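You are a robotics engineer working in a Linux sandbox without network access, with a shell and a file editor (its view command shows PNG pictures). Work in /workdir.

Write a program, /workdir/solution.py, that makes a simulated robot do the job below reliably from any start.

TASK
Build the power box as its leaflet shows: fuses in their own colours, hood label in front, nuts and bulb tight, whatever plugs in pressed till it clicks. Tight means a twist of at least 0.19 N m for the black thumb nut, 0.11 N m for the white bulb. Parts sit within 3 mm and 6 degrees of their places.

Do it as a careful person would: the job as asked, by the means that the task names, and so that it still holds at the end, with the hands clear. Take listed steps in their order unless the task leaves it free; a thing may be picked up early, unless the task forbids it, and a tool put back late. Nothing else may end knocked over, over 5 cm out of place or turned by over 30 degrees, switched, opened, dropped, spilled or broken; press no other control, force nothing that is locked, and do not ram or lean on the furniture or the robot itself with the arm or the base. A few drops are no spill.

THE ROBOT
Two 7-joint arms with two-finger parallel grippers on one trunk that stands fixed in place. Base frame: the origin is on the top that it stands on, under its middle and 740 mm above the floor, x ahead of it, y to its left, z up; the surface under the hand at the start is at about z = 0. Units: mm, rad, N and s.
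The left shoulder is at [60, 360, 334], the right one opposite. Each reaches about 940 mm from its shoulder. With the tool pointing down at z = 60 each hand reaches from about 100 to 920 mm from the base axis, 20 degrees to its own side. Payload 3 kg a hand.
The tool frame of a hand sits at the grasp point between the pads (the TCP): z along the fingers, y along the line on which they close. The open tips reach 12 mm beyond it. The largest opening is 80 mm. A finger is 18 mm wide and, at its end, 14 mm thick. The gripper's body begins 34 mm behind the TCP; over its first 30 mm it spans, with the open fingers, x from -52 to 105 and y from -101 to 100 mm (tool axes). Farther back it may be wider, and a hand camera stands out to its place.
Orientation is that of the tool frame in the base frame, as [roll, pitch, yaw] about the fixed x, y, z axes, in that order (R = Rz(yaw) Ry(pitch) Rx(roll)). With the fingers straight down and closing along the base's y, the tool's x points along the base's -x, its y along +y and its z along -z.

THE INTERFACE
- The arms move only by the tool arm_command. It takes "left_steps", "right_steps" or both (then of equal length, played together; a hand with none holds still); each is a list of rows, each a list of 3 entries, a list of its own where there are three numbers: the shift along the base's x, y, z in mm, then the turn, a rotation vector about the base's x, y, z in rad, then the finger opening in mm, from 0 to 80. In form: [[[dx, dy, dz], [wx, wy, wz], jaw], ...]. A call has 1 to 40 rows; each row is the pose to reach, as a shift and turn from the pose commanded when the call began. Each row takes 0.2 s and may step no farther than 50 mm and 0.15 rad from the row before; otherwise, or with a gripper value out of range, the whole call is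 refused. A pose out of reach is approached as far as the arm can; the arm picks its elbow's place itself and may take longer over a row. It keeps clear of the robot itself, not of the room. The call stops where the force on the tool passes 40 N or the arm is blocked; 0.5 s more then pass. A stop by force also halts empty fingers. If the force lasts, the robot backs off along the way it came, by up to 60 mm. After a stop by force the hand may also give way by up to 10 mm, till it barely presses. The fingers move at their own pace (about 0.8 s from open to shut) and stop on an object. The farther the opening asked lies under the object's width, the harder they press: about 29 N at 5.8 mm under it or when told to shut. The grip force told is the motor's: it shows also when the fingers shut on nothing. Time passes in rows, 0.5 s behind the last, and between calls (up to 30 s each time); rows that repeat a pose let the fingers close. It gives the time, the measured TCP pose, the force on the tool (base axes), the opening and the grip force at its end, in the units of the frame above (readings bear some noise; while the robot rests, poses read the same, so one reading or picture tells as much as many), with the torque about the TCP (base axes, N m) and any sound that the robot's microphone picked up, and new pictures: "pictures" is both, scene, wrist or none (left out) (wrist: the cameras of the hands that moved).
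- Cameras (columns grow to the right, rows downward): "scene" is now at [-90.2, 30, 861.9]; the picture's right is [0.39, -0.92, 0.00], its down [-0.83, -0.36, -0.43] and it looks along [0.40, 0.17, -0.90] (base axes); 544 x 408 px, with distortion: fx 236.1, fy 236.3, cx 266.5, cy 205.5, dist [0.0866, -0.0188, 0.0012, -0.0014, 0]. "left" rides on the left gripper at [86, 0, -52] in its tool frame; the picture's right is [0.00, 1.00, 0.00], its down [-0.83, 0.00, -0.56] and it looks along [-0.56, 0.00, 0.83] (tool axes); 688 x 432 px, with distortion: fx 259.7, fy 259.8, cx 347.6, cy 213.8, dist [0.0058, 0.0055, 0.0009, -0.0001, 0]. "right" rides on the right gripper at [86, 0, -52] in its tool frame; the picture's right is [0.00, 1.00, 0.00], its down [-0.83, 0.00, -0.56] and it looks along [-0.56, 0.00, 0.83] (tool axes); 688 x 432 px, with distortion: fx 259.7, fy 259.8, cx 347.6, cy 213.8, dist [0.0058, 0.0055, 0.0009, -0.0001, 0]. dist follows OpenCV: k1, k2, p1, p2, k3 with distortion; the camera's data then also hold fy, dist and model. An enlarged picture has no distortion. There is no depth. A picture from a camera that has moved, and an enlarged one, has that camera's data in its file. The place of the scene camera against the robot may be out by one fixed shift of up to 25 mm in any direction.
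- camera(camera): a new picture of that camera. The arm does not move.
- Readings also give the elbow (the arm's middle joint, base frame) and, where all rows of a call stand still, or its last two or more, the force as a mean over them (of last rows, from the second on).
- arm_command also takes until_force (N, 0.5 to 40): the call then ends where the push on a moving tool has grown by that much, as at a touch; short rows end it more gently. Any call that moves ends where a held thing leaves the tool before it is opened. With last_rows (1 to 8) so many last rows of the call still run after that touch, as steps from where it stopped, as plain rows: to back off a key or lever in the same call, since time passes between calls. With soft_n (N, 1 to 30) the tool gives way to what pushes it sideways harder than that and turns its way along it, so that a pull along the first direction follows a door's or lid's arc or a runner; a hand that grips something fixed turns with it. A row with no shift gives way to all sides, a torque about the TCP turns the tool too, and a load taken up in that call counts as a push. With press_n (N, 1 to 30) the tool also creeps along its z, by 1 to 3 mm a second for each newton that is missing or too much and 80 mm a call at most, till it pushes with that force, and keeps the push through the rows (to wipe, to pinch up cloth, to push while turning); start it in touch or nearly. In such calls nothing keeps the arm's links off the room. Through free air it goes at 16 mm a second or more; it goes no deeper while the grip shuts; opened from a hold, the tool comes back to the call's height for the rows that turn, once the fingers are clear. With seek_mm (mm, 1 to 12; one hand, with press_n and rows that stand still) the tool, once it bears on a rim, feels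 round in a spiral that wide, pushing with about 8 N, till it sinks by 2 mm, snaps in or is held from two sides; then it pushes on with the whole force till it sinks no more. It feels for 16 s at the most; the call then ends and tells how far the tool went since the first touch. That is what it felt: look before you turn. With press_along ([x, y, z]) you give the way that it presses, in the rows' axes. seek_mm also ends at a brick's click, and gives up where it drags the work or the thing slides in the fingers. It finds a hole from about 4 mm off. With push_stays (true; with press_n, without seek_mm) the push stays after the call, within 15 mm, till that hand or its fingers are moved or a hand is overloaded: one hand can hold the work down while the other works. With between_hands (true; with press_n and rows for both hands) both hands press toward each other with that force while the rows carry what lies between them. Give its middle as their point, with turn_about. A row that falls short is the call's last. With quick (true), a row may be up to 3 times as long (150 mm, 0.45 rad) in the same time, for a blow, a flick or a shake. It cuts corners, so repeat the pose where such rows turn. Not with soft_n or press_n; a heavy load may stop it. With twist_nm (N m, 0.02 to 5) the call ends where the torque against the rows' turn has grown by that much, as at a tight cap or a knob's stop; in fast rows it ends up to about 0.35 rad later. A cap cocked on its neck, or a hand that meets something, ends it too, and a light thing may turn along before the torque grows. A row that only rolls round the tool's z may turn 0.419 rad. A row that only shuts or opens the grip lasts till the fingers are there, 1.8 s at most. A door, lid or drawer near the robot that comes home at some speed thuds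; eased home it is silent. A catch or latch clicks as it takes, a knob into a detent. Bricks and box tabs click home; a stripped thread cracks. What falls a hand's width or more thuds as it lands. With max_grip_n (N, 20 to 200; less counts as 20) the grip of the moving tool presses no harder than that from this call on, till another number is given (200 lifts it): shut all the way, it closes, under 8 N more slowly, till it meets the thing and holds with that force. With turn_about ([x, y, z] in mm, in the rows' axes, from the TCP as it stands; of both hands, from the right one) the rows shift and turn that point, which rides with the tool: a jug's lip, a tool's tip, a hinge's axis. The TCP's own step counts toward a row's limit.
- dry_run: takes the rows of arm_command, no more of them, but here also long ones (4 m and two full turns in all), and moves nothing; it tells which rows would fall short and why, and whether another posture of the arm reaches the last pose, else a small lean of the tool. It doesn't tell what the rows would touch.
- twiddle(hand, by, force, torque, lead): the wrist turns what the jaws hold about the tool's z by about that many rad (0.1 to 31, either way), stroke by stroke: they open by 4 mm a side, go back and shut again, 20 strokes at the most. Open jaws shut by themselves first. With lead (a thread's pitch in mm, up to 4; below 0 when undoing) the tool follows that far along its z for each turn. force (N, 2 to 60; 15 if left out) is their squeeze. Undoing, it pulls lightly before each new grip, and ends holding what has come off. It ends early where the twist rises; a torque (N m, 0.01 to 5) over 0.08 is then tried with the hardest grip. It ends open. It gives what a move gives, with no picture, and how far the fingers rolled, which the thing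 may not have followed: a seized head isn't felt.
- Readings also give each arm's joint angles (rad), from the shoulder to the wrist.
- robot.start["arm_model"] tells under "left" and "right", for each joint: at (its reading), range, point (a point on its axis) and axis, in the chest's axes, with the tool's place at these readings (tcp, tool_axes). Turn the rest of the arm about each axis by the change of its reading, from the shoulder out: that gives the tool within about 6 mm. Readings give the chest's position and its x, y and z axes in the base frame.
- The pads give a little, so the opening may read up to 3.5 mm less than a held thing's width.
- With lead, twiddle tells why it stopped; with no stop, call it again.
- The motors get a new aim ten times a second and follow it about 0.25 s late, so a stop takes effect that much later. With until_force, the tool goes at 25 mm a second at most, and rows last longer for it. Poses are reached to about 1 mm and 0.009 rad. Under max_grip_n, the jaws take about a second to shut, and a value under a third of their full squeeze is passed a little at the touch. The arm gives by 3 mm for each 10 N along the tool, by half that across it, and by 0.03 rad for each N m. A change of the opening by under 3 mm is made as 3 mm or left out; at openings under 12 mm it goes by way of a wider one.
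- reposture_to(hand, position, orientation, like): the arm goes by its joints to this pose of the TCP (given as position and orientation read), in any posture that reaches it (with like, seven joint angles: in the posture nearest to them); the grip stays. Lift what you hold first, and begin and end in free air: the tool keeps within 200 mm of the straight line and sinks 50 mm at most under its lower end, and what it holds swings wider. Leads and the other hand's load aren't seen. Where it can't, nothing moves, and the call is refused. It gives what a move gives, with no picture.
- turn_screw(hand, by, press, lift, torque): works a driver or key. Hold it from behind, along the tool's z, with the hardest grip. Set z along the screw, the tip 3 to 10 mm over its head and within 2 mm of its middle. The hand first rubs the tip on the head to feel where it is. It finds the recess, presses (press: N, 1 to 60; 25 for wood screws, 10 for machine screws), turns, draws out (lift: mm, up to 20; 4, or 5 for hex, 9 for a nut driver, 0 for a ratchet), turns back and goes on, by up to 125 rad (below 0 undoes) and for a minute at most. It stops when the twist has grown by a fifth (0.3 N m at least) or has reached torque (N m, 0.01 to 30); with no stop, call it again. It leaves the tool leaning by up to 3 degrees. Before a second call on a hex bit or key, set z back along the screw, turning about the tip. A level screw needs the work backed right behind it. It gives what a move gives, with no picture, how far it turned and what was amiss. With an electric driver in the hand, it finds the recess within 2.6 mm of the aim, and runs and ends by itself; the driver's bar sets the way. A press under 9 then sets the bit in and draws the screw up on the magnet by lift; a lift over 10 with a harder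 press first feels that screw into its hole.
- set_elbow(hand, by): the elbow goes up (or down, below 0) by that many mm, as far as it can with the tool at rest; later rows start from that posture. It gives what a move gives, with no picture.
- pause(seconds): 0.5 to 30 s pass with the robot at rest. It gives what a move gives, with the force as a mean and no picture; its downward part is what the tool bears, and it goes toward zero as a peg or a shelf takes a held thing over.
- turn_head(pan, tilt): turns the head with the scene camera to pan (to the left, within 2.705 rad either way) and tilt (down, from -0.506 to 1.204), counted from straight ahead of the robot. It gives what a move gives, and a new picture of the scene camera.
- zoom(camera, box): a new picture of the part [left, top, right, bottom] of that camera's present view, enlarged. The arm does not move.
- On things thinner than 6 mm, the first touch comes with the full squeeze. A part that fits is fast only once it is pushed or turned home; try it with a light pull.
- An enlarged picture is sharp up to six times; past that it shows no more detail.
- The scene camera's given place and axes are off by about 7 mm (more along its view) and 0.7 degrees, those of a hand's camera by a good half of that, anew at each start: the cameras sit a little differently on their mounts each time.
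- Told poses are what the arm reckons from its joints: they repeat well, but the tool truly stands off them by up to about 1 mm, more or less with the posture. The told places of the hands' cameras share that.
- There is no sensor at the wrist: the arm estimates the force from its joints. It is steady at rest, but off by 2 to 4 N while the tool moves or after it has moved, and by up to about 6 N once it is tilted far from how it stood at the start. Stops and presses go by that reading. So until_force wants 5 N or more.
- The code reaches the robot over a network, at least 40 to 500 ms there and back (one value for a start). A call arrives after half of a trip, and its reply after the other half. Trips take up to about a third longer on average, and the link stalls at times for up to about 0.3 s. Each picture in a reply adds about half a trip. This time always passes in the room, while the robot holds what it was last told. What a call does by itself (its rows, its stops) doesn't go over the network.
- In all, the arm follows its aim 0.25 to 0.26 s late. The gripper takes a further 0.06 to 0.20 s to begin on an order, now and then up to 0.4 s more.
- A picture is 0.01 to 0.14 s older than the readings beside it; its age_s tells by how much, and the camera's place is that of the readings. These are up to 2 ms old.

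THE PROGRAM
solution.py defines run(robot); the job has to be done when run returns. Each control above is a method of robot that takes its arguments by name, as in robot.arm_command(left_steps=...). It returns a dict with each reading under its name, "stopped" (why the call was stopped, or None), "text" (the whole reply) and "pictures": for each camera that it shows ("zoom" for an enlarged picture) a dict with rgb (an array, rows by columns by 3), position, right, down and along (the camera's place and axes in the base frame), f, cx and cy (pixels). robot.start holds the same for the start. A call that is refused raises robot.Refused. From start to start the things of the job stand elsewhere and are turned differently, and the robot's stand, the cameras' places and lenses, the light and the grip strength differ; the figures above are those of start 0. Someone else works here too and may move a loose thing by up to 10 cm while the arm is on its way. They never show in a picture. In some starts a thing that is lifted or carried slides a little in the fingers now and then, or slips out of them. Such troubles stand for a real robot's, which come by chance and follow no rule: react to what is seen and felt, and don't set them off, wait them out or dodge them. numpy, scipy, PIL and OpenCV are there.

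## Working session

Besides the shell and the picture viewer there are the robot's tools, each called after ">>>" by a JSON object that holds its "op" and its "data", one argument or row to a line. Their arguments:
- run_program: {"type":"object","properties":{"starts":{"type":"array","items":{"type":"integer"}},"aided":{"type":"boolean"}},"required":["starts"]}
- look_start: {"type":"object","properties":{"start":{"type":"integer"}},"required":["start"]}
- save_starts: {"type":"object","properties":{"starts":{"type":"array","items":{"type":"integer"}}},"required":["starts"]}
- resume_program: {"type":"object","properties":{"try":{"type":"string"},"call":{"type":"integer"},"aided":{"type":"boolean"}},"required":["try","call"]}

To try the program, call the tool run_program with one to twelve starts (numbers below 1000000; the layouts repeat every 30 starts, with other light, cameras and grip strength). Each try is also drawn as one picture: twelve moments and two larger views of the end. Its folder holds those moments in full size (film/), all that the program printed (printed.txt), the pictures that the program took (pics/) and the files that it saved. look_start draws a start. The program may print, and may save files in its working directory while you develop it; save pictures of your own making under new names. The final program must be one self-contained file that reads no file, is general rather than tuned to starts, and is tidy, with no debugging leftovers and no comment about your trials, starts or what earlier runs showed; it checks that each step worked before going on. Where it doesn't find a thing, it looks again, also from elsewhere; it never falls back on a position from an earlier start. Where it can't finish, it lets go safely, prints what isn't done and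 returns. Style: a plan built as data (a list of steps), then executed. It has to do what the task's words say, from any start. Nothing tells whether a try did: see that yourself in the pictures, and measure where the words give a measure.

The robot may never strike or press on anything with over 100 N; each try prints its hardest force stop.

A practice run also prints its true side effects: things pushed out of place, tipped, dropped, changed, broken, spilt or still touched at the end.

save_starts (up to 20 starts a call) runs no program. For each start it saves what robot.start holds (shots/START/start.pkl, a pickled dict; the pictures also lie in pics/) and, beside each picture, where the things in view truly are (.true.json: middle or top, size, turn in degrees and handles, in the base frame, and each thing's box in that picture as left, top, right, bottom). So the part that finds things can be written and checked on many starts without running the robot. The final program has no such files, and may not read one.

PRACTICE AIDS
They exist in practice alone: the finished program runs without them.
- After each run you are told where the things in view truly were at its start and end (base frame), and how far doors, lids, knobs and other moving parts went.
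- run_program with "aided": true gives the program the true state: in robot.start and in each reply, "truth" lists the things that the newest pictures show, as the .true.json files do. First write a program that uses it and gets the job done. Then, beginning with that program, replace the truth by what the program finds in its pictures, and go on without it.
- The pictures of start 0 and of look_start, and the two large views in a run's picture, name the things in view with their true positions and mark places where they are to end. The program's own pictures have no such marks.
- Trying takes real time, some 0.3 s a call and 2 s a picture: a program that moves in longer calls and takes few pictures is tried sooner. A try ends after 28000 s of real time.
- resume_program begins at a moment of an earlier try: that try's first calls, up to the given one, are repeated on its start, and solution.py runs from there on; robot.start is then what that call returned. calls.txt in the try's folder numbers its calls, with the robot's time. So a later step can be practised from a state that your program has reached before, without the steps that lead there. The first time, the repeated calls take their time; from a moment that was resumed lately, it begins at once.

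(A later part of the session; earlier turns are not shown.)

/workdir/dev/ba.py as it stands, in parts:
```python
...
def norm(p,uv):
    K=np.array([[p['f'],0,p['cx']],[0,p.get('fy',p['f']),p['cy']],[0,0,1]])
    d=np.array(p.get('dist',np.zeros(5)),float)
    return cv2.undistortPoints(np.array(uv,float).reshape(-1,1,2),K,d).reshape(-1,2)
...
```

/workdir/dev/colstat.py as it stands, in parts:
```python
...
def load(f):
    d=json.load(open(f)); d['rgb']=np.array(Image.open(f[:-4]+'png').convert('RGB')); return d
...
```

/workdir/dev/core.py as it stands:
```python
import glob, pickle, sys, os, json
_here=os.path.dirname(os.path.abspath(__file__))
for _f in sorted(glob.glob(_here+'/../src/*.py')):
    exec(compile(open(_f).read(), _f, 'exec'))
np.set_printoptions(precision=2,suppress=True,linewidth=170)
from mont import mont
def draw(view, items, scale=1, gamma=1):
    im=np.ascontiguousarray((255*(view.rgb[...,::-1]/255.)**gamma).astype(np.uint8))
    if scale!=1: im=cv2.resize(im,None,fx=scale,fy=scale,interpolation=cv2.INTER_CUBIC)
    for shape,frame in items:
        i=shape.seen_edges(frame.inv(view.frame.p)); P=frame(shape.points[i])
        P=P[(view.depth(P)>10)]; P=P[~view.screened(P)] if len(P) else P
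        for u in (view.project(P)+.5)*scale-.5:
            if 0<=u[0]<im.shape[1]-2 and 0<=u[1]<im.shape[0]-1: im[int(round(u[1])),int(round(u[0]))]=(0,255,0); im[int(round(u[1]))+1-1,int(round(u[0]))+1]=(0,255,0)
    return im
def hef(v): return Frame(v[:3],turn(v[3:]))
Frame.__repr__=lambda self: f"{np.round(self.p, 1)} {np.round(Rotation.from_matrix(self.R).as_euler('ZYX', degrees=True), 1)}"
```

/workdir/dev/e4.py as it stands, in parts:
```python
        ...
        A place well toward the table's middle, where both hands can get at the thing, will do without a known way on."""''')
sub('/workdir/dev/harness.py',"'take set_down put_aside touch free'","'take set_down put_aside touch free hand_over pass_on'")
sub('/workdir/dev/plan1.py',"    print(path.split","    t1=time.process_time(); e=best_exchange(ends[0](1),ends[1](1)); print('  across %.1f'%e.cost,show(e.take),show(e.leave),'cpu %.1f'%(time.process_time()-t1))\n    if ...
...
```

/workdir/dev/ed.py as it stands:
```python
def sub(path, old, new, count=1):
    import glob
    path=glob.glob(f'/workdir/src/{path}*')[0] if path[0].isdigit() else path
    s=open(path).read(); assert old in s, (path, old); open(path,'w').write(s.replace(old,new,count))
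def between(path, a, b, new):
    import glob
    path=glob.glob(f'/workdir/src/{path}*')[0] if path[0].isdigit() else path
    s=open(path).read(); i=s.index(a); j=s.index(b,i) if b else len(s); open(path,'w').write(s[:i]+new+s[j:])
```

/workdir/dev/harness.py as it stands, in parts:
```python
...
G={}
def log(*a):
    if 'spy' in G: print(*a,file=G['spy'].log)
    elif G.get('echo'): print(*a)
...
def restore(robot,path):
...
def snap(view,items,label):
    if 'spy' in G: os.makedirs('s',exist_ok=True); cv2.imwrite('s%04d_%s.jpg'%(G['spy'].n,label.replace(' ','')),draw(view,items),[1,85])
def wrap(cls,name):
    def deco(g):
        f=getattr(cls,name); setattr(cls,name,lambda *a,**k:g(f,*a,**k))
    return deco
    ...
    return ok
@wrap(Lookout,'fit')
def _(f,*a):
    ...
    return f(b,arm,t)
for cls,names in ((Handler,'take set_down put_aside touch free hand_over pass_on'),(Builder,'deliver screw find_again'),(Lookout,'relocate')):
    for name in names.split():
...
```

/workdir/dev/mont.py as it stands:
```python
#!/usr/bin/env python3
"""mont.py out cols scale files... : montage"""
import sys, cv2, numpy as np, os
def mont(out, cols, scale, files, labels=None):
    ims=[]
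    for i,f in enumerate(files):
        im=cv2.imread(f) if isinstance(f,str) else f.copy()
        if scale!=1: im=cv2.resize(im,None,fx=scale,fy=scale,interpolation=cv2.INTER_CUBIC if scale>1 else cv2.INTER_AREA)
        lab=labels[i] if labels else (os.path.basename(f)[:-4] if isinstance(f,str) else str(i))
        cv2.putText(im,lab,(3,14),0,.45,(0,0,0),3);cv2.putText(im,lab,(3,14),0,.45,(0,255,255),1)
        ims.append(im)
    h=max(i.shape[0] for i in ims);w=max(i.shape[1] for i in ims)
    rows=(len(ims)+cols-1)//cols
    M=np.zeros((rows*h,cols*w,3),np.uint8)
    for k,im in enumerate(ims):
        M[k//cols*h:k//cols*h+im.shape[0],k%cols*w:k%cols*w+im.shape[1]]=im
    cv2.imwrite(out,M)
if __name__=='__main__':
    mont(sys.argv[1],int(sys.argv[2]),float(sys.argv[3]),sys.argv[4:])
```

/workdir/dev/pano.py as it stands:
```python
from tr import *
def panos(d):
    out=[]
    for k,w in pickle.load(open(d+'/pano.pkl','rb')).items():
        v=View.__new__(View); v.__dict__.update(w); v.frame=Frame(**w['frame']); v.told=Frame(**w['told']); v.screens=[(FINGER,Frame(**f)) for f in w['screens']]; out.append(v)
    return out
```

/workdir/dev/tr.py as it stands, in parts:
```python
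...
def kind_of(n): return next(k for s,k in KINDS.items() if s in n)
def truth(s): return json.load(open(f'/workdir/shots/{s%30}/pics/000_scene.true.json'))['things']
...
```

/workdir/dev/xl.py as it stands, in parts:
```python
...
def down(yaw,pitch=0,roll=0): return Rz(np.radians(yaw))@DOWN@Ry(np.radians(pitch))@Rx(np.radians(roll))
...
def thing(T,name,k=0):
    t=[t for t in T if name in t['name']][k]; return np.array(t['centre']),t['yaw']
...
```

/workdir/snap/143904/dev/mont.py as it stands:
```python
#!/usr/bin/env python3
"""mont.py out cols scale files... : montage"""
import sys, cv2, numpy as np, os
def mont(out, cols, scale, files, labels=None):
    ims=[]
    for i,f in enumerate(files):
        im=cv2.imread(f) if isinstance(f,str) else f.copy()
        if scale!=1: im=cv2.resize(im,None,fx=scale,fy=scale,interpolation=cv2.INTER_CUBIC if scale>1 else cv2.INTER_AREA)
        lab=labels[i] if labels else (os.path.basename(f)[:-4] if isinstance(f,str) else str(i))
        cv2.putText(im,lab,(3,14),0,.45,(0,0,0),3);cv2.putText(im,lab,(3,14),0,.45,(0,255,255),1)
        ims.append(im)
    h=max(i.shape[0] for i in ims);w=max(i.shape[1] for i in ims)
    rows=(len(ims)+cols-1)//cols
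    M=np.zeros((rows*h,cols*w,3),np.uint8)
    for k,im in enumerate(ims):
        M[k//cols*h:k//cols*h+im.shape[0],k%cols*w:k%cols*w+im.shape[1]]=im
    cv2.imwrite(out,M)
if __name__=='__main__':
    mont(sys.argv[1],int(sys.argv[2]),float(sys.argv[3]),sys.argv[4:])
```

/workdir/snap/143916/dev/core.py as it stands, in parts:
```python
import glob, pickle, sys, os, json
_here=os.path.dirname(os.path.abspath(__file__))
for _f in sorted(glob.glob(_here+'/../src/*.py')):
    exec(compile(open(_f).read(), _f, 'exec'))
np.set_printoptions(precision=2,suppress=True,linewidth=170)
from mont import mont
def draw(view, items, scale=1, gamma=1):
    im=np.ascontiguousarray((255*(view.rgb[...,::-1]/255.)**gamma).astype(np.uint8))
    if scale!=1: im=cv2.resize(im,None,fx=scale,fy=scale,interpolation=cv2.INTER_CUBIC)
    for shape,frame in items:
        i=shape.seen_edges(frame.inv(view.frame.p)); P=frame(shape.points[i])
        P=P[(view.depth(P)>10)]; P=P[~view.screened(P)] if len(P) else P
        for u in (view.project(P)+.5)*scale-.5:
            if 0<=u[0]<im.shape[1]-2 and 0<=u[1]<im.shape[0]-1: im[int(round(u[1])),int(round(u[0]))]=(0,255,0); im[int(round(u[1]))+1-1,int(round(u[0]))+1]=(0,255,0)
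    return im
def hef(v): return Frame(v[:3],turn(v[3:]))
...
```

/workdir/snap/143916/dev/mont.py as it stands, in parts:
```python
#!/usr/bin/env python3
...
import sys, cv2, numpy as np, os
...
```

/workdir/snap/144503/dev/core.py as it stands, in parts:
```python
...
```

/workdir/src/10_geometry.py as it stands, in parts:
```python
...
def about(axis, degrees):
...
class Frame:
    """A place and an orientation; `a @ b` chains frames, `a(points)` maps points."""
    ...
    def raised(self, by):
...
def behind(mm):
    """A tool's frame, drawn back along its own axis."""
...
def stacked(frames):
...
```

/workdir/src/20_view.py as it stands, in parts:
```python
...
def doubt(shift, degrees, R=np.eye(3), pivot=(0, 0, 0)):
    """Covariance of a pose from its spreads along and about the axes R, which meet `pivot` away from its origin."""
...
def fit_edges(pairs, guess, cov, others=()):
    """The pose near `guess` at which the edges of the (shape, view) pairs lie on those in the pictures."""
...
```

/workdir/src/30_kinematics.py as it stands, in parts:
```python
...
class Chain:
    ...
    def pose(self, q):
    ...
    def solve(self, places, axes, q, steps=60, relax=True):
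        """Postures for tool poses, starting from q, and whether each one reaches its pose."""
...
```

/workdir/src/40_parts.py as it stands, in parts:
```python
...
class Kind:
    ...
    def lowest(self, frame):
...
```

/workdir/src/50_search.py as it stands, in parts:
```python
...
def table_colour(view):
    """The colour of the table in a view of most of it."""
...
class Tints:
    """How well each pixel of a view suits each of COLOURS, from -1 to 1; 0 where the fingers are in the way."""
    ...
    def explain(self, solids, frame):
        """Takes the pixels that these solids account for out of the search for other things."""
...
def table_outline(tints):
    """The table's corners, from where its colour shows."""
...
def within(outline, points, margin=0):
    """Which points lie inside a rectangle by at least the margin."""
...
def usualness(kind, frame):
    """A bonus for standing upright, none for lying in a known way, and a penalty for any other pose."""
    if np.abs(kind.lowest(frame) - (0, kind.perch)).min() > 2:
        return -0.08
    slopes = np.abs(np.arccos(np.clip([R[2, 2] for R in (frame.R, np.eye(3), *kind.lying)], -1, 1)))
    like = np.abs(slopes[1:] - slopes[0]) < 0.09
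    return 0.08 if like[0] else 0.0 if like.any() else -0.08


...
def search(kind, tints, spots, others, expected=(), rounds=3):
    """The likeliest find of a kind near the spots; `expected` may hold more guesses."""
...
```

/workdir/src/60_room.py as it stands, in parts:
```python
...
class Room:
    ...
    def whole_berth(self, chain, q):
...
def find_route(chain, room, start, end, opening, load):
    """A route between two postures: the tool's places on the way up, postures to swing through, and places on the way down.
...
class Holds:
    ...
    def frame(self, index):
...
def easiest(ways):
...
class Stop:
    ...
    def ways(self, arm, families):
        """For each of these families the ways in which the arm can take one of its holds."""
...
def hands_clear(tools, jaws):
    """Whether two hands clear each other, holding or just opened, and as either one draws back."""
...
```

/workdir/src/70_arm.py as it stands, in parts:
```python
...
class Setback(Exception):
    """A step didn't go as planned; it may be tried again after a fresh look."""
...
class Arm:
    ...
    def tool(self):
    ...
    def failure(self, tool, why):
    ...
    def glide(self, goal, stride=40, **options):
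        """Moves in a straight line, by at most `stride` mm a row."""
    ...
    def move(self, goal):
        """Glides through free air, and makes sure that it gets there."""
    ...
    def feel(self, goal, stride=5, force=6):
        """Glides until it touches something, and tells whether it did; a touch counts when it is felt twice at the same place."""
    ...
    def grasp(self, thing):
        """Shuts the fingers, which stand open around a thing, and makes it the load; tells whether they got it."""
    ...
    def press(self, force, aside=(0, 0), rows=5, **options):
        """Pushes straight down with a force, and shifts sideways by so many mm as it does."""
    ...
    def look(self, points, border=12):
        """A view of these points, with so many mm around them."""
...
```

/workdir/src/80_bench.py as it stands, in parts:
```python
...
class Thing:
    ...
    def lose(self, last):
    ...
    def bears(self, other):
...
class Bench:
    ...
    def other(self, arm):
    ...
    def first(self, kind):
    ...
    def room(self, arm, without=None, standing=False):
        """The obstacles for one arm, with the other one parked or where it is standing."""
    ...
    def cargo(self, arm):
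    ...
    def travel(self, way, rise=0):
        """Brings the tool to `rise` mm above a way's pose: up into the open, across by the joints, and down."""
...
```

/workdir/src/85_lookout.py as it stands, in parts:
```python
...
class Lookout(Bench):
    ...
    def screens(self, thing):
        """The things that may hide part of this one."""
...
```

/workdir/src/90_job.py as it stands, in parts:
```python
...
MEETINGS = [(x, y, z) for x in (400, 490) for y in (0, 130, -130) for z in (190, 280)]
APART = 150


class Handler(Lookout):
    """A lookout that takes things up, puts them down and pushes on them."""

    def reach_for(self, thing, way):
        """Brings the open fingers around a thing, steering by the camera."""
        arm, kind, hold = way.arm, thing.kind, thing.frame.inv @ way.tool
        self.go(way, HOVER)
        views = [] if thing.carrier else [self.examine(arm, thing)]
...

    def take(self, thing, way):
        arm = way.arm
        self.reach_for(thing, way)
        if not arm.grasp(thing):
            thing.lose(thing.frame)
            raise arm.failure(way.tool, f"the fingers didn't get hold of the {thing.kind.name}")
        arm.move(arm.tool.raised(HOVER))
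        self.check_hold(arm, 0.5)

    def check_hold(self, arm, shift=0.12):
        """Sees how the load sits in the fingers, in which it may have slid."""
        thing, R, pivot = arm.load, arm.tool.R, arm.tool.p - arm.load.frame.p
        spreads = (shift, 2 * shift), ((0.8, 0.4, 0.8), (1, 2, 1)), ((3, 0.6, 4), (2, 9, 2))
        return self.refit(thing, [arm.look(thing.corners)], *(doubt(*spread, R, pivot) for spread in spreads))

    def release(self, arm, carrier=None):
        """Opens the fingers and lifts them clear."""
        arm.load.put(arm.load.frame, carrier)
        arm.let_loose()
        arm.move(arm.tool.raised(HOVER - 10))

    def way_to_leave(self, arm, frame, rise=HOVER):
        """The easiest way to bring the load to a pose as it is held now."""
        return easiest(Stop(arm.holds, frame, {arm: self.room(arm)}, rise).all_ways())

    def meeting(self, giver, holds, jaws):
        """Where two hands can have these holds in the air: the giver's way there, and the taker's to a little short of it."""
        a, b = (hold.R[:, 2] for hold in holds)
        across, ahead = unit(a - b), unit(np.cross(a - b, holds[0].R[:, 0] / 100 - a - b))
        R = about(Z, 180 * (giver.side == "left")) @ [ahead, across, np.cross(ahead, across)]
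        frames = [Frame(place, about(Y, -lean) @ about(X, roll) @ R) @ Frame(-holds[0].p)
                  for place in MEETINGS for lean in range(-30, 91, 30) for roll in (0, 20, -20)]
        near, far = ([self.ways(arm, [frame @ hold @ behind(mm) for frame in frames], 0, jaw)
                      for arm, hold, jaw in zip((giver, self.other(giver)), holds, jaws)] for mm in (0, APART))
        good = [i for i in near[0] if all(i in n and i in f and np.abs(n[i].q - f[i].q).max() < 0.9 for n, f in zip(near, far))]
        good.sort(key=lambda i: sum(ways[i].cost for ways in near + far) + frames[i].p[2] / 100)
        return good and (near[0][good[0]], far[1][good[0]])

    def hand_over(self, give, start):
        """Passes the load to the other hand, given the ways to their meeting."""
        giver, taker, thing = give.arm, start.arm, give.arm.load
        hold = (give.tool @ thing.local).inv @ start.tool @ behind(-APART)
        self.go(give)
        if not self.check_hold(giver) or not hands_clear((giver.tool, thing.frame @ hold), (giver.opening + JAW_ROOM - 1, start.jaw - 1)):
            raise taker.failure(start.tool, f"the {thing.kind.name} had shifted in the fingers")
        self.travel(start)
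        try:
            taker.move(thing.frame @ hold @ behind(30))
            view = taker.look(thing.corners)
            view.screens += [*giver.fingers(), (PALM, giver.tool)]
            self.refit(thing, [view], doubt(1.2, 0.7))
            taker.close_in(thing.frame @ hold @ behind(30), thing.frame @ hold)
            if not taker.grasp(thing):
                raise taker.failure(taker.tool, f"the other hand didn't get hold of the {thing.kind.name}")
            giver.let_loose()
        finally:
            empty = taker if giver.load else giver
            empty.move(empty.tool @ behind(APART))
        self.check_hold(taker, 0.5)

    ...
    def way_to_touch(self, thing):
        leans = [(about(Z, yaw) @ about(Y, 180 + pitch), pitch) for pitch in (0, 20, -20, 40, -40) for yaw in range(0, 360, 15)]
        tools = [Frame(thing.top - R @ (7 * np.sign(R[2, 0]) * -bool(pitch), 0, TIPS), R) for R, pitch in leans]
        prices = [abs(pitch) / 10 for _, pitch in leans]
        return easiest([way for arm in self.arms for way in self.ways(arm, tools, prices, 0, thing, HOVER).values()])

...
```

```bash
cd /workdir/dev; cat > t8.py <<'E'
from harness import *
import glob
for p in sys.argv[1:]:
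    b=restore(None,'/workdir/runs/'+p+'.pkl')
    for arm in b.arms:
        if arm.parked: continue
        t0=time.process_time()
        r=find_route(arm.chain,b.room(arm,standing=True),arm.q,arm.parking,arm.opening,b.cargo(arm))
        print(p,arm.side,np.round(arm.q,2),arm.tool.p.round(), 'route',r and [len(x) for x in r],'cpu %.1f'%(time.process_time()-t0))
        if r:
            for q in r[1]: print('      ',np.round(q,2),arm.chain.pose(q).p.round())
E
ls ../runs/042_start140/state_* | tail -3; (python t8.py 042_start138/state_0321 042_start140/state_0237 042_start140/$(ls ../runs/042_start140 | grep state_ | tail -1 | sed s/.pkl//) &  python tsearch.py 21 53 31 48 ; wait)
```

```text
../runs/042_start140/state_0193.pkl
../runs/042_start140/state_0208.pkl
../runs/042_start140/state_0237.pkl
042_start138/state_0321 right [ 1.58  0.09  0.42  2.92 -0.28  1.04 -0.09] [  27. -222.   76.] route [15, 5, 3] cpu 0.6
       [ 1.26 -1.44  0.07  2.25  0.42  2.27 -0.  ] [ -40. -322.  586.]
       [ 0.39 -1.07  0.05  2.12  0.32  2.05 -0.  ] [ 158. -224.  625.]
       [-0.47 -0.7   0.04  1.98  0.21  1.84 -0.  ] [ 350. -439.  617.]
       [-1.34 -0.33  0.02  1.84  0.11  1.62 -0.  ] [ 194. -785.  558.]
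       [-2.2   0.04  0.    1.71  0.    1.4  -0.  ] [-278. -825.  452.]
042_start140/state_0237 left [-1.14  0.27  1.69  2.92 -0.86  0.37 -3.63] [283. 136.  95.] route [12, 3, 1] cpu 0.5
       [-1.49  0.33  1.5   2.02 -0.47  1.45 -2.55] [552. 441. 314.]
       [-1.76 -0.31  0.69  1.69 -0.29  1.32 -1.46] [309. 830. 640.]
       [-2.2   0.05  0.    1.85  0.    1.25  0.  ] [-278.  824.  392.]
042_start140/state_0237 left [-1.14  0.27  1.69  2.92 -0.86  0.37 -3.63] [283. 136.  95.] route [12, 3, 1] cpu 0.5
       [-1.49  0.33  1.5   2.02 -0.47  1.45 -2.55] [552. 441. 314.]
       [-1.76 -0.31  0.69  1.69 -0.29  1.32 -1.46] [309. 830. 640.]
       [-2.2   0.05  0.    1.85  0.    1.25  0.  ] [-278.  824.  392.]
21 24s ho73 ch75 le75@544,42,-1 co79 ra76 ce58 ce61 ce59 ce57 ce57 ce71!(3mm tilt 180/0 yaw 0) bu76 bu79 re73 ch55 pl66 re79 bl60 th85 th81
53 23s ho66!(3mm tilt 1/0 yaw 180) ch75 le79@549,155,0 co82 ra70 ce60 ce59 ce59 ce58 ce62 ce58 bu78 bu76 re73 ch46 pl71 re56 bl66 th86 th84
31 21s ho75 ch76 le79@553,-121,3 co80 ra74 ce63 ce64 ce62 ce66 ce65 ce59 bu87 bu67 re76 ch53 pl72!(11mm tilt 86/86 yaw 0) re75 bl79 th85 th85
48 18s ho75 ch78 le80@491,167,-1 co80 ra74 ce65 ce64 ce65 ce64 ce67 ce55 bu73 bu74 re74 ch58 pl77 re77 bl75 th84 th85
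```

```bash
cd /workdir/dev; cat > t9.py <<'E'
from pano import *
import core
d=glob.glob('/workdir/runs/0[0-2]*_start'+sys.argv[1]+'/pano.pkl')[-1][:-9]
V=panos(d); tints=[Tints(v,table_colour(v)) for v in V]; out=table_outline(tints)
for t in tints: t.explain(MOUNTS.solids+COLUMNS,Frame())
spots=np.mgrid[-60:800:6,-1000:1000:6].reshape(2,-1).T; spots=spots[within(out,spots,15)]
ap=core.appraise
def a(*x,**k):
    f=ap(*x,**k); print(x[3],'->',f.frame,'%.2f %.2f'%(f.support,f.likeness),f.evidence.round(),f.bonus); return f
core.appraise=a
f=search(HOOD,tints,spots,[]); print(f.frame); print([ (t['centre'],t['yaw']) for t in truth(int(sys.argv[1])) if kind_of(t['name']) is HOOD])
mont('v/a.png',2,.4,[draw(v,[(HOOD.shape,f.frame)])[50:1150] for v in V])
E
python t9.py 53
```

```text
[291.3 571.4   0. ] [117.9   0.    0. ] -> [294.  568.2  -0.2] [117.7   0.1  -1.2] 0.58 0.67 [230. 142.] 0.08
[292.4 570.    0. ] [-62.1   0.    0. ] -> [293.8 567.9  -0.4] [-62.3  -0.2   1. ] 0.62 0.69 [270. 141.] -0.08
[288.7 565.3   5.7] [120.6   1.6   0.1] -> [291.1 565.9   0.3] [117.8   0.2   0.9] 0.57 0.67 [234. 143.] 0.08
[291.1 565.9   0.3] [-62.2  -0.2  -0.9] -> [291.1 566.4  -0.5] [-62.2  -0.2  -0.8] 0.65 0.71 [297. 144.] -0.08
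[291.1 565.9   0.3] [117.8   0.2   0.9]
[([291.0, 569.0, 68.0], -62.0)]
```

```bash
cd /workdir/dev; cat ed.py; python - <<'E'
from ed import *
sub('50',"""    if np.abs(kind.lowest(frame) - (0, kind.perch)).min() > 2:""","""    if np.abs(kind.lowest(frame) - (0, kind.perch)).min() > max(2, kind.radius / 35):""")
E
python t9.py 53 | tail -2; grep -n -A42 "== state 0278" ../runs/042_start143/log.txt | cut -c1-220
```

```text
def sub(path, old, new, count=1):
    import glob
    path=glob.glob(f'/workdir/src/{path}*')[0] if path[0].isdigit() else path
    s=open(path).read(); assert old in s, (path, old); open(path,'w').write(s.replace(old,new,count))
def between(path, a, b, new):
    import glob
    path=glob.glob(f'/workdir/src/{path}*')[0] if path[0].isdigit() else path
    s=open(path).read(); i=s.index(a); j=s.index(b,i) if b else len(s); open(path,'w').write(s[:i]+new+s[j:])
[293.8 567.9   0.2] [-62.3  -0.2   1. ]
[([291.0, 569.0, 68.0], -62.0)]
338:== state 0278 call 278
339-==== done red fuse into the red holder
340:== state 0278 call 278
341--- take blue fuse [ 461.2 -165.5    7.9] [-2.5 -0.8 -1.1] left cost 1.4 jaw 15 [ 456.  -164.7   37.2] [ -1.7 -38.3 178.5] cpu 51
342-279 arm_co l 1x(0.7 0.1 29.7 r0.0 j15) -> t 337.4 243.3 65.7 114.7 F 1.7 -2.1 1.0 w 15.4 0.2 Tz 0.28
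343-280 repost l  -> t 339.0 380.6 -53.5 84.0 F -0.8 -0.5 0.1 w 15.4 0.0 Tz 0.2 q 1.189 0.496 -0.113 2.101 -0.717 0.965 -0.696
344-281 repost l  -> t 340.5 455.2 -165.1 117.3 F 1.3 1.3 0.3 w 15.4 0.2 Tz -0.07 q 1.278 0.574 -0.342 1.974 -1.049 0.407 -1.215
345-282 arm_co l 1x(0.8 0.4 -30.1 r0.2 j15) -> t 341.3 456.7 -164.5 87.3 F 0.3 0.3 0.0 w 15.4 0.1 Tz 0.07
346-   examine left 17
347-   fit check_neighbours rack 0.59 n280 [-0.3  2.3  0.  -0.  -0.1  0.1] 
348-   fit check_neighbours charger board 0.81 n340 [-1.1  2.8 -0.2 -0.2  0.1 -0.2] 
349-   search blue fuse 0.82 s0.87 bonus 0.08 [ 459.  -161.6    8. ] [176.5  -0.5  -0. ] [-2.2  3.9 -0.   1.3  1.2 -0.9]
350-284 arm_co l 1x(-2.3 3.2 0.0 r2.0 j15) -> t 343.0 453.8 -161.3 86.7 F -0.2 1.2 1.5 w 15.4 0.1 Tz 0.01
351-285 arm_co l 1x(0.6 -0.0 -27.3 r0.2 j15) -> t 343.8 454.9 -161.3 60.2 F -0.2 0.0 1.0 w 15.4 0.1 Tz -0.03
352-   fit reach_for blue fuse 0.87 n433 [ 0.  -0.1  0.  -0.1  0.1  0. ] 
353-287 arm_co l 1x(-0.4 -0.1 -0.8 r0.1 j15) -> t 344.9 455.0 -161.2 58.8 F -0.1 -0.5 1.3 w 15.4 0.0 Tz 0.06
354-288 arm_co l 1x(-0.5 -0.2 0.6 r0.1 j15) -> t 345.7 453.6 -161.3 59.4 F 0.0 0.0 1.3 w 15.4 0.0 Tz -0.04
355-289 arm_co l 3x(0.9 -0.1 -22.0 r0.4 j15) until_force=8 -> t 347.1 455.3 -161.8 37.7 F -0.1 -1.8 2.3 w 15.4 0.1 Tz 0.23
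356-290 arm_co l 1x(-0.8 0.4 -0.3 r0.1 j15) -> t 348.0 454.0 -161.0 37.6 F 0.0 -1.8 2.4 w 15.4 0.0 Tz 0.23
357-291 arm_co l 1x(0.5 -0.4 -0.2 r0.1 j15) -> t 348.8 455.3 -162.0 37.5 F -0.2 -1.4 1.8 w 15.4 0.1 Tz 0.14
358-292 arm_co l 1x(0.0 0.0 0.0 r0.0 j0) -> t 349.8 455.2 -161.9 37.4 F -0.1 -1.1 1.9 w 8.4 42.6 Tz 0.11
359-293 arm_co l 2x(0.0 0.0 50.0 r0.0 j0) -> t 350.8 454.1 -161.0 86.9 F 0.0 -0.3 -2.2 w 8.4 43.5 Tz 0.09
360-   fit check_hold blue fuse 0.83 0.83 0.83 n216 [ 0.2  0.4  0.1  0.  -0.6 -0.1] 
361-== state 0294 call 294
362--- deliver  blue fuse [ 458.3 -160.8   57.6] [-3.5  0.2 -0.1] cpu 53
363-295 repost l  -> t 353.4 331.2 60.3 148.8 F 18.4 -6.4 1.1 w 11.9 42.6 Tz -0.58 q 0.929 0.164 0.066 2.372 -0.445 1.154 -0.354
364-296 arm_co l 1x(-4.7 2.9 -3.7 r2.6 j0) -> t 354.2 329.0 60.5 147.4 F 26.0 -10.8 4.0 w 12.5 43.4 Tz -0.74
365-297 arm_co l 1x(-2.5 2.7 -2.3 r0.5 j0) -> t 355.0 326.9 63.2 145.0 F 25.7 -13.1 4.7 w 12.1 43.2 Tz -0.41
366-   fit check_hold blue fuse 0.27 0.44 0.38 n231 [ 0.8 -1.1  0.6  0.6 -0.5 -0.3] 
367-   fit check_host chassis 0.06 0.06 n1272 [0. 0. 0. 0. 0. 0.] FAILED
368-!! SETBACK the chassis isn't where it was
369-== state 0299 call 299
370--- find_again  chassis [289.6 148.    0.2] [-93.9  -0.1  -0.1] cpu 53
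371--- relocate chassis [289.6 148.    0.2] [-93.9  -0.1  -0.1] cpu 53
372-300 repost l  -> t 357.5 322.0 116.1 342.5 F -0.5 -1.4 -2.4 w 8.4 42.8 Tz -0.04 q 0.689 -0.192 0.068 2.222 -0.009 1.707 -0.024
373-301 arm_co l 1x(0.2 0.0 0.1 r0.3 j0) -> t 358.3 322.0 116.2 342.7 F -0.3 -1.5 -2.1 w 8.4 43.2 Tz -0.03
374-   search chassis 0.13 s0.18 bonus 0.08 [172.9 191.7  -0.2] [-119.1    0.1    0.3] 
375-306 repost l  -> t 361.7 322.6 223.5 355.4 F 0.5 -1.0 -3.6 w 8.4 43.0 Tz 0.13 q 0.412 -0.51 0.028 2.471 0.059 1.621 -0.403
376-307 arm_co l 1x(0.3 -0.3 -0.0 r0.4 j0) -> t 362.6 323.0 222.3 355.7 F 0.5 -1.1 -3.8 w 8.4 43.3 Tz 0.09
377-   search chassis 0.13 s0.19 bonus 0.08 [174.3 190.3   0.1] [-117.4   -0.3   -0.7] 
378-312 repost l  -> t 366.7 465.7 290.5 503.1 F -1.4 -1.7 -3.3 w 8.4 43.3 Tz -0.03 q 0.201 -0.051 -0.075 1.655 0.084 2.128 0.152
379-313 arm_co l 1x(-0.1 -0.1 0.8 r0.2 j0) -> t 367.5 465.5 290.5 504.5 F -1.1 -0.9 -3.6 w 8.4 43.3 Tz 0.03
380-   search chassis 0.64 s0.66 bonus 0.08 [190.2 184.3   0.6] [-109.5   -0.    -0.2] 
381--- deliver  blue fuse [463.5 291.3 475.7] [179.6   2.1  -1. ] cpu 58
382-323 repost l  -> t 372.6 202.3 93.5 146.7 F 1.0 -0.5 4.0 w 8.4 42.8 Tz -0.06 q 1.07 -0.061 0.199 2.681 -0.387 1.094 -0.37
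```

```bash
cd /workdir; ls runs/042_start143/ | grep -E "^s02[789]"; ls shots; python - <<'E'
import json,glob
for s in (23,53,3,4,19):
    for f in glob.glob(f'/workdir/shots/{s}/pics/*scene*.true.json')+glob.glob(f'/workdir/shots/{s}/*scene*.true.json'):
        d=json.load(open(f))
        L=d if isinstance(d,list) else d.get('things',d)
        for t in L:
            if 'fuse' in t['name'] or 'rack' in t['name']: print(s,t)
E
```

```text
s0283_check_neighbours_chargerboard.jpg
s0283_check_neighbours_rack.jpg
s0283_search_bluefuse.jpg
s0286_reach_for_bluefuse.jpg
s0294_check_hold_bluefuse.jpg
s0298_check_hold_bluefuse.jpg
s0299_check_host_chassis.jpg
0
1
10
11
12
13
14
15
16
17
18
19
2
20
21
22
23
24
25
26
27
28
29
3
4
5
6
7
8
9
23 {'name': 'red fuse', 'centre': [447.0, 53.0, 15.0], 'size': [29.0, 9.0, 34.0], 'yaw': 42.0, 'tilt': 90, 'foot_top_z': [0.0, 29.0], 'box': [298, 179, 302, 188]}
23 {'name': 'blue fuse', 'centre': [460.0, -162.0, 26.0], 'size': [29.0, 9.0, 34.0], 'yaw': 177.0, 'tilt': 0, 'foot_top_z': [9.0, 43.0], 'box': [347, 188, 352, 196]}
3 {'name': 'red fuse', 'centre': [395.0, 80.0, 25.0], 'size': [29.0, 9.0, 34.0], 'yaw': -90.0, 'tilt': 0, 'foot_top_z': [8.0, 42.0], 'box': [307, 189, 316, 196]}
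3 {'name': 'blue fuse', 'centre': [396.0, -39.0, 25.0], 'size': [29.0, 9.0, 34.0], 'yaw': 125.0, 'tilt': 0, 'foot_top_z': [8.0, 42.0], 'box': [335, 202, 345, 208]}
4 {'name': 'red fuse', 'centre': [457.0, 95.0, 25.0], 'size': [29.0, 9.0, 34.0], 'yaw': -91.0, 'tilt': 0, 'foot_top_z': [8.0, 42.0], 'box': [305, 191, 312, 197]}
4 {'name': 'blue fuse', 'centre': [456.0, -35.0, 26.0], 'size': [29.0, 9.0, 34.0], 'yaw': -18.0, 'tilt': 0, 'foot_top_z': [9.0, 43.0], 'box': [333, 202, 340, 209]}
19 {'name': 'red fuse', 'centre': [464.0, 74.0, 25.0], 'size': [29.0, 9.0, 34.0], 'yaw': -90.0, 'tilt': 0, 'foot_top_z': [8.0, 42.0], 'box': [314, 182, 322, 189]}
19 {'name': 'blue fuse', 'centre': [465.0, -46.0, 25.0], 'size': [29.0, 9.0, 34.0], 'yaw': 77.0, 'tilt': 0, 'foot_top_z': [8.0, 42.0], 'box': [344, 192, 353, 201]}
```

```bash
cd /workdir; rm -f dev/v/a.png; python dev/mont.py dev/v/a.png 2 0.9 runs/042_start143/s0283_check_neighbours_rack.jpg runs/042_start143/s0286_reach_for_bluefuse.jpg runs/042_start143/s0294_check_hold_bluefuse.jpg runs/042_start143/s0298_check_hold_bluefuse.jpg; grep -h "search rack" runs/042_start143/log.txt | head -3; grep -n -B2 -A12 "take blue fuse" runs/042_start124/log.txt runs/042_start123/log.txt | cut -c1-200 | grep -E "take|search|fit"; grep -h "search rack" runs/042_start12[34]/log.txt | cut -c1-120
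```

```text
   search rack 0.73 s0.76 bonus 0.08 [ 481.1 -142.4   -0.3] [-93.   -0.    0.5] 
runs/042_start124/log.txt:345:-- take blue fuse [456.6 -36.6   8. ] [-17.8   0.   -0.4] right cost 0.2 jaw 35 [458.6 -30.2  36.2] [-107.8  -30.4  180. ] cpu 53
runs/042_start124/log.txt-350-   fit check_neighbours rack 0.69 n104 [ 0.2  0.3 -0.4 -0.   0.  -0.1] 
runs/042_start124/log.txt-351-   fit check_neighbours charger board 0.82 n351 [ 0.4  0.8 -1.7 -0.1 -0.1 -0.2] 
runs/042_start124/log.txt-352-   search blue fuse 0.47 s0.77 bonus 0.08 [456.8 -34.9   7.7] [160.8   0.   -0.1] [ 0.2  1.7 -0.3  0.5 -0.2 -1.4]
runs/042_start124/log.txt-355-   fit reach_for blue fuse 0.75 n489 [-0.   0.1 -0.  -0.1  0.1  0.1] 
runs/042_start123/log.txt:318:-- take blue fuse [395.6 -38.8   7.9] [-56.1   0.1  -0.1] right cost 0.3 jaw 15 [395.6 -38.9  34.9] [-56.1   0.1 179.9] cpu 62
runs/042_start123/log.txt-322-   fit check_neighbours rack 0.67 n342 [ 0.5  0.2  0.3  0.1  0.3 -0.1] 
runs/042_start123/log.txt-323-   fit check_neighbours charger board 0.63 n392 [ 0.5  0.7 -0.4 -0.2  0.  -0.2] 
runs/042_start123/log.txt-324-   search blue fuse 0.72 s0.75 bonus 0.1 [395.7 -37.6   7.8] [-56.   -0.5  -0.8] [ 0.1  1.3 -0.2 -0.9  0.2  0.1]
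runs/042_start123/log.txt-327-   fit reach_for blue fuse 0.78 n401 [ 0.  -0.1 -0.5 -0.4 -0.5 -0.1] 
   search rack 0.69 s0.66 bonus 0.08 [394.8 -30.3   0.1] [-90.    0.   -0.1] 
   search rack 0.77 s0.75 bonus 0.08 [455.8 -16.5   0. ] [-90.7  -0.3   0.3] 
   search rack 0.84 s0.78 bonus 0.08 [459.  -38.8  -0. ] [-70.9  -0.    0. ] 
```

View /workdir/dev/v/a.png

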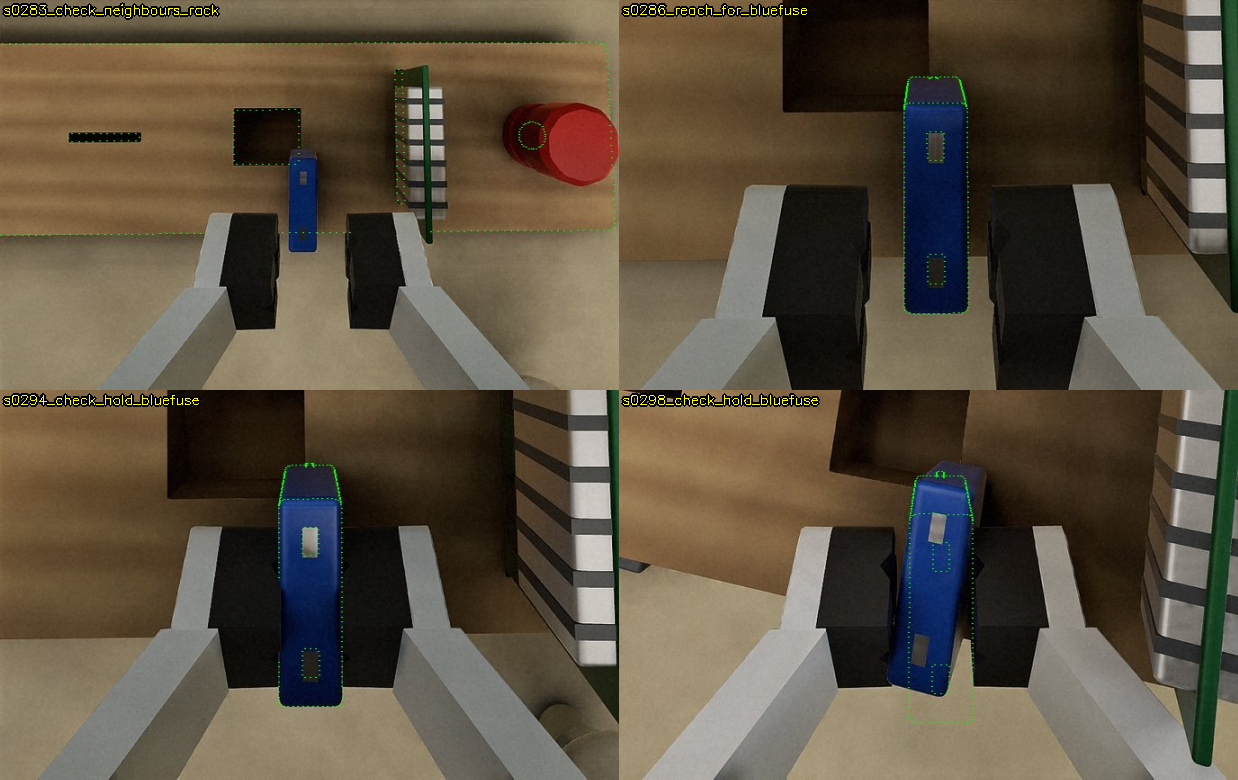

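```bash
cd /workdir/dev; grep -n "def behind" -A4 ../src/*.py; grep -n "def doubt" -A10 ../src/*.py; grep -n "class Frame" -A62 ../src/10_geometry.py | grep -E "def "; cat > e7.py <<'E'
from ed import *
between('90','    def take(self','    def check_hold',
'''    def take(self, thing, way):
        arm = way.arm
        self.reach_for(thing, way)
        holder, hold = next((other for other in self.things if other.bears(thing)), None), arm.tool
        if not arm.grasp(thing):
            thing.lose(thing.frame)
            raise arm.failure(way.tool, f"the fingers didn't get hold of the {thing.kind.name}")
        if holder and self.comes_along(arm, holder):
            self.pull_out(arm, holder, hold)
        arm.move(hold.raised(HOVER))
        self.check_hold(arm, 0.5)

    def comes_along(self, arm, holder):
        """Lifts the load a little and looks whether its holder has risen with it."""
        arm.move(arm.tool.raised(TUG))
        view, cov = arm.look(arm.load.corners, 60), doubt(1.2, 1.5, pivot=arm.load.frame.p - holder.frame.p)
        stayed, rose = (fit_edges([(holder.kind.shape, view)], holder.frame.raised(mm), cov, self.screens(holder)) for mm in (0, TUG))
        return rose.support > max(0.45, stayed.support + 0.15)

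    def approaches(self, arm, tools, prices, jaw):
        """For each tool pose that an arm can come at along its axis, by its index: the ways to it and to a little short of it."""
        near, far = (self.ways(arm, [tool @ behind(mm) for tool in tools], prices, jaw) for mm in (0, APART))
        return {i: (near[i], far[i]) for i in near if i in far and np.abs(near[i].q - far[i].q).max() < 0.9}

    def ways_to_pin(self, holder, puller):
        """The approach by which the other hand can hold a holder down beside the puller's load."""
        arm, load, (points, normals, _) = self.other(puller), puller.load, holder.kind.paint
        tools = [touching(point + 4 * Z, yaw, pitch) for point in holder.frame(points[normals[:, 2] > 0.9])[::2]
                 if 8 < np.linalg.norm(point - load.frame.p) - load.kind.radius < 60
                 for yaw in range(0, 360, 30) for pitch in (30, -30, 50, -50)]
        tools = [tool for tool in tools if tool.R[:, 2] @ puller.tool.R[:, 2] < 0.7]
        room, prices = self.room(arm, standing=True), [np.linalg.norm(tool.p - load.frame.p) / 15 for tool in tools]
        for near, far in sorted(self.approaches(arm, tools, prices, 0).values(), key=lambda ways: ways[0].cost + ways[1].cost):
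            if room.whole_berth(arm.chain, far.q[None]) > 0 and all(
                    hands_clear((puller.tool.raised(mm), near.tool), (puller.opening + JAW_ROOM, JAW_ROOM)) for mm in (0, 2 * TUG)):
                return near, far
        raise Setback(f"the other hand can't get at the {holder.kind.name}")

    def pull_out(self, puller, holder, hold):
        """Draws a load that is stuck out of its holder, which the other hand holds down."""
        arm = self.other(puller)
        puller.move(hold)
        try:
            near, far = self.ways_to_pin(holder, puller)
            self.travel(far)
            try:
                arm.move(near.tool)
                arm.feel(near.tool.raised(-10), 3)
                arm.press(25, push_stays=True)
                stopped = puller.glide(hold.raised(2 * TUG), 2)
            finally:
                arm.glide(near.tool)
                arm.move(far.tool)
            if stopped or self.comes_along(puller, holder):
                raise Setback(f"the {puller.load.kind.name} is stuck")
        except Setback:
            puller.failures.append(hold)
            if puller.load:
                puller.feel(hold)
                self.release(puller)
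            raise

''')
between('90','        near, far = ([self.ways(arm, [frame @ hold','    def hand_over',
'''        give, take = (self.approaches(arm, [frame @ hold for frame in frames], 0, jaw)
                      for arm, hold, jaw in zip((giver, self.other(giver)), holds, jaws))
        good = sorted(give.keys() & take.keys(), key=lambda i: sum(way.cost for way in give[i] + take[i]) + frames[i].p[2] / 100)
        return good and (give[good[0]][0], take[good[0]][1])

''')
between('90','        leans = [(about(Z, yaw)','        return easiest([way for arm in self.arms for way in self.ways(arm, tools, prices, 0, thing',
'''        leans = list(itertools.product(range(0, 360, 15), (0, 20, -20, 40, -40)))
        tools, prices = [touching(thing.top, *lean) for lean in leans], [abs(pitch) / 10 for _, pitch in leans]
''')
sub('90','''APART = 150

''','''APART = 150
TUG = 10


def touching(point, yaw, pitch):
    """The tool pose in which the shut fingers, at a lean, come down on a point."""
    R = about(Z, yaw) @ about(Y, 180 + pitch)
    return Frame(point - R @ (-7 * np.sign(R[2, 0]) * bool(pitch), 0, TIPS), R)

''')
sub('harness.py',"'take set_down put_aside touch free hand_over pass_on'","'take set_down put_aside touch free hand_over pass_on pull_out'")
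sub('harness.py',"@wrap(Lookout,'fit')","""_fe=core.fit_edges
@wrap(Handler,'comes_along')
def _(f,b,arm,h):
    fits=[]
    def fe(*a): fits.append(_fe(*a)); G['v']=a[0][0][1]; return fits[-1]
    core.fit_edges=fe
    try: r=f(b,arm,h)
    finally: core.fit_edges=_fe
    log('   along',h.kind.name,r,*['%.2f n%d'%(x.support,x.shown) for x in fits]); snap(G['v'],[(h.kind.shape,fits[int(r)].frame)],'along'); return r
@wrap(Lookout,'fit')""")
E
python e7.py; cat > t10.py <<'E'
from harness import *
b=restore(None,'/workdir/runs/042_start143/state_0294.pkl'); a=b.arms[0]
# put the left arm back down at the hold
goal=a.tool.raised(-50); (q,),ok=a.chain.solve(*stacked([goal]),a.q[None],15,relax=False)
a.readings['left_position']=goal.p; a.readings['left_joint angles']=q
t0=time.process_time(); near,far=b.ways_to_pin(b.first(RACK),a); print(near.tool,near.cost,far.cost,np.round(near.tool.R[:,2],2),a.load.frame,np.round(a.tool.R[:,2],2),time.process_time()-t0)
r=b.arms[1]; print(find_route(r.chain,b.room(r,standing=True),r.q,far.q,0,b.cargo(r)))
E
python t10.py
```

```text
../src/10_geometry.py:88:def behind(mm):
../src/10_geometry.py-89-    """A tool's frame, drawn back along its own axis."""
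../src/10_geometry.py-90-    return Frame(-mm * Z)
../src/10_geometry.py-91-
../src/10_geometry.py-92-
../src/20_view.py:135:def doubt(shift, degrees, R=np.eye(3), pivot=(0, 0, 0)):
../src/20_view.py-136-    """Covariance of a pose from its spreads along and about the axes R, which meet `pivot` away from its origin."""
../src/20_view.py-137-    sigma = np.r_[np.broadcast_to(shift, 3), np.radians(np.broadcast_to(degrees, 3))]
../src/20_view.py-138-    root = np.block([[R, cross_matrix(pivot) @ R], [0 * R, R]]) * sigma
../src/20_view.py-139-    return root @ root.T
../src/20_view.py-140-
../src/20_view.py-141-
../src/20_view.py-142-@dataclass
../src/20_view.py-143-class Fit:
../src/20_view.py-144-    """A fitted pose with its covariance, the share of its edges that were found, and how many show."""
../src/20_view.py-145-    frame: Frame
49-    def __init__(self, p=(0, 0, 0), R=np.eye(3)):
52-    def __matmul__(self, other):
55-    def __call__(self, points):
59-    def inv(self):
63-    def yaw(self):
66-    def shifted(self, by):
69-    def raised(self, by):
72-    def nudged(self, step):
76-    def step_to(self, other):
79-    def is_near(self, other, mm, degrees):
84-def flat(x, y, z=0.0, yaw=0.0):
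88-def behind(mm):
93-def placed(points, places, axes):
98-def stacked(frames):Traceback (most recent call last):
  File "/workdir/dev/t10.py", line 6, in <module>
    t0=time.process_time(); near,far=b.ways_to_pin(b.first(RACK),a); print(near.tool,near.cost,far.cost,np.round(near.tool.R[:,2],2),a.load.frame,np.round(a.tool.R[:,2],2),time.process_time()-t0)
                                     ~~~~~~~~~~~~~^^^^^^^^^^^^^^^^^
  File "/workdir/dev/../src/90_job.py", line 79, in ways_to_pin
    raise Setback(f"the other hand can't get at the {holder.kind.name}")
core.Setback: the other hand can't get at the rack
```

```bash
cd /workdir/dev; cat > t10.py <<'E'
from harness import *
b=restore(None,'/workdir/runs/042_start143/state_0294.pkl'); a=b.arms[0]
goal=a.tool.raised(-50); (q,),ok=a.chain.solve(*stacked([goal]),a.q[None],15,relax=False)
a.readings['left_position']=goal.p; a.readings['left_joint angles']=q
print(np.round(a.tool.R,2),a.tool.p,a.load.frame)
ap=Handler.approaches
def f(s,arm,tools,prices,jaw):
    r=ap(s,arm,tools,prices,jaw); print(len(tools),len(r)); room=b.room(arm,standing=True)
    for near,far in sorted(r.values(),key=lambda w:w[0].cost+w[1].cost)[:25]:
        print(near.tool.p.round(),np.round(near.tool.R[:,2],2),np.round(near.tool.R[:,0],2),'%.1f %.1f'%(near.cost,far.cost),room.whole_berth(arm.chain,far.q[None]).round(),[hands_clear((a.tool.raised(mm),near.tool),(14,6)) for mm in (0,20)])
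    return r
Handler.approaches=f
t0=time.process_time(); near,far=b.ways_to_pin(b.first(RACK),a); print(near.tool,near.cost,far.cost,np.round(near.tool.R[:,2],2),a.load.frame,np.round(a.tool.R[:,2],2),time.process_time()-t0)
r=b.arms[1]; print(find_route(r.chain,b.room(r,standing=True),r.q,far.q,0,b.cargo(r)))
E
python t10.py 2>&1 | grep -v "^ *\(File\|~\|t0\|raise\)"
```

```text
[[ 0.8  -0.06  0.6 ]
 [-0.04 -1.   -0.03]
 [ 0.6   0.   -0.8 ]] [ 454.1 -161.    36.9] [ 458.3 -160.8    7.6] [-3.5  0.2 -0.1]
494 64
[ 450. -128.   37.] [-0.25 -0.43 -0.87] [-0.43 -0.75  0.5 ] 3.0 3.0 [-49.] [False, False]
[ 476. -129.   37.] [-0.43 -0.25 -0.87] [-0.75 -0.43  0.5 ] 3.1 3.1 [1.] [False, False]
[ 477. -129.   37.] [-0.25 -0.43 -0.87] [-0.43 -0.75  0.5 ] 3.1 3.1 [-32.] [False, False]
[ 450. -128.   37.] [-0.43 -0.25 -0.87] [-0.75 -0.43  0.5 ] 4.0 3.0 [-23.] [False, False]
[ 477. -129.   37.] [-0.25  0.43 -0.87] [ 0.43 -0.75 -0.5 ] 4.2 3.2 [-31.] [False, False]
[ 457. -111.   37.] [-0.25 -0.43 -0.87] [-0.43 -0.75  0.5 ] 3.9 3.9 [-36.] [False, False]
[ 490. -125.   37.] [-0.43 -0.25 -0.87] [-0.75 -0.43  0.5 ] 3.8 4.1 [12.] [False, False]
[ 506. -153.   37.] [-0.43 -0.25 -0.87] [-0.75 -0.43  0.5 ] 3.8 4.1 [27.] [False, False]
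[ 506. -154.   37.] [-0.25 -0.43 -0.87] [-0.43 -0.75  0.5 ] 3.8 4.1 [-19.] [False, False]
[ 500. -171.   37.] [-0.25 -0.43 -0.87] [-0.43 -0.75  0.5 ] 4.5 3.5 [-31.] [False, False]
[ 457. -111.   37.] [-0.43 -0.25 -0.87] [-0.75 -0.43  0.5 ] 4.2 3.9 [-21.] [False, False]
[ 489. -124.   37.] [-0.5   0.   -0.87] [-0.87  0.    0.5 ] 4.8 3.8 [19.] [False, False]
[ 490. -125.   37.] [-0.25 -0.43 -0.87] [-0.43 -0.75  0.5 ] 3.8 4.8 [-19.] [False, False]
[ 506. -153.   37.] [-0.43  0.25 -0.87] [-0.75  0.43  0.5 ] 4.8 3.8 [22.] [False, False]
[ 490. -124.   37.] [-0.25  0.43 -0.87] [-0.43  0.75  0.5 ] 4.9 3.8 [-23.] [False, False]
[ 490. -124.   37.] [-0.25  0.43 -0.87] [ 0.43 -0.75 -0.5 ] 4.9 3.8 [-23.] [False, False]
[ 457. -111.   37.] [-0.43  0.25 -0.87] [-0.75  0.43  0.5 ] 4.9 3.9 [-27.] [False, False]
[ 457. -111.   37.] [-0.43  0.25 -0.87] [ 0.75 -0.43 -0.5 ] 4.9 3.9 [-27.] [False, False]
[ 506. -153.   37.] [-0.5   0.   -0.87] [-0.87  0.    0.5 ] 4.1 4.8 [36.] [False, False]
[ 457. -110.   37.] [-0.25  0.43 -0.87] [-0.43  0.75  0.5 ] 5.0 3.9 [-53.] [False, False]
[ 450. -128.   37.] [-0.43  0.25 -0.87] [-0.75  0.43  0.5 ] 6.0 3.0 [-29.] [False, False]
[ 473. -101.   37.] [-0.43 -0.25 -0.87] [-0.75 -0.43  0.5 ] 4.5 4.5 [-7.] [False, False]
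[ 473. -102.   37.] [-0.25 -0.43 -0.87] [-0.43 -0.75  0.5 ] 4.5 4.5 [-22.] [False, False]
[ 450. -124.   36.] [-0.   -0.77 -0.64] [-0.   -0.64  0.77] 6.2 3.2 [-121.] [False, False]
[ 473. -101.   37.] [-0.25  0.43 -0.87] [-0.43  0.75  0.5 ] 5.0 4.6 [-42.] [False, False]
Traceback (most recent call last):
core.Setback: the other hand can't get at the rack
```

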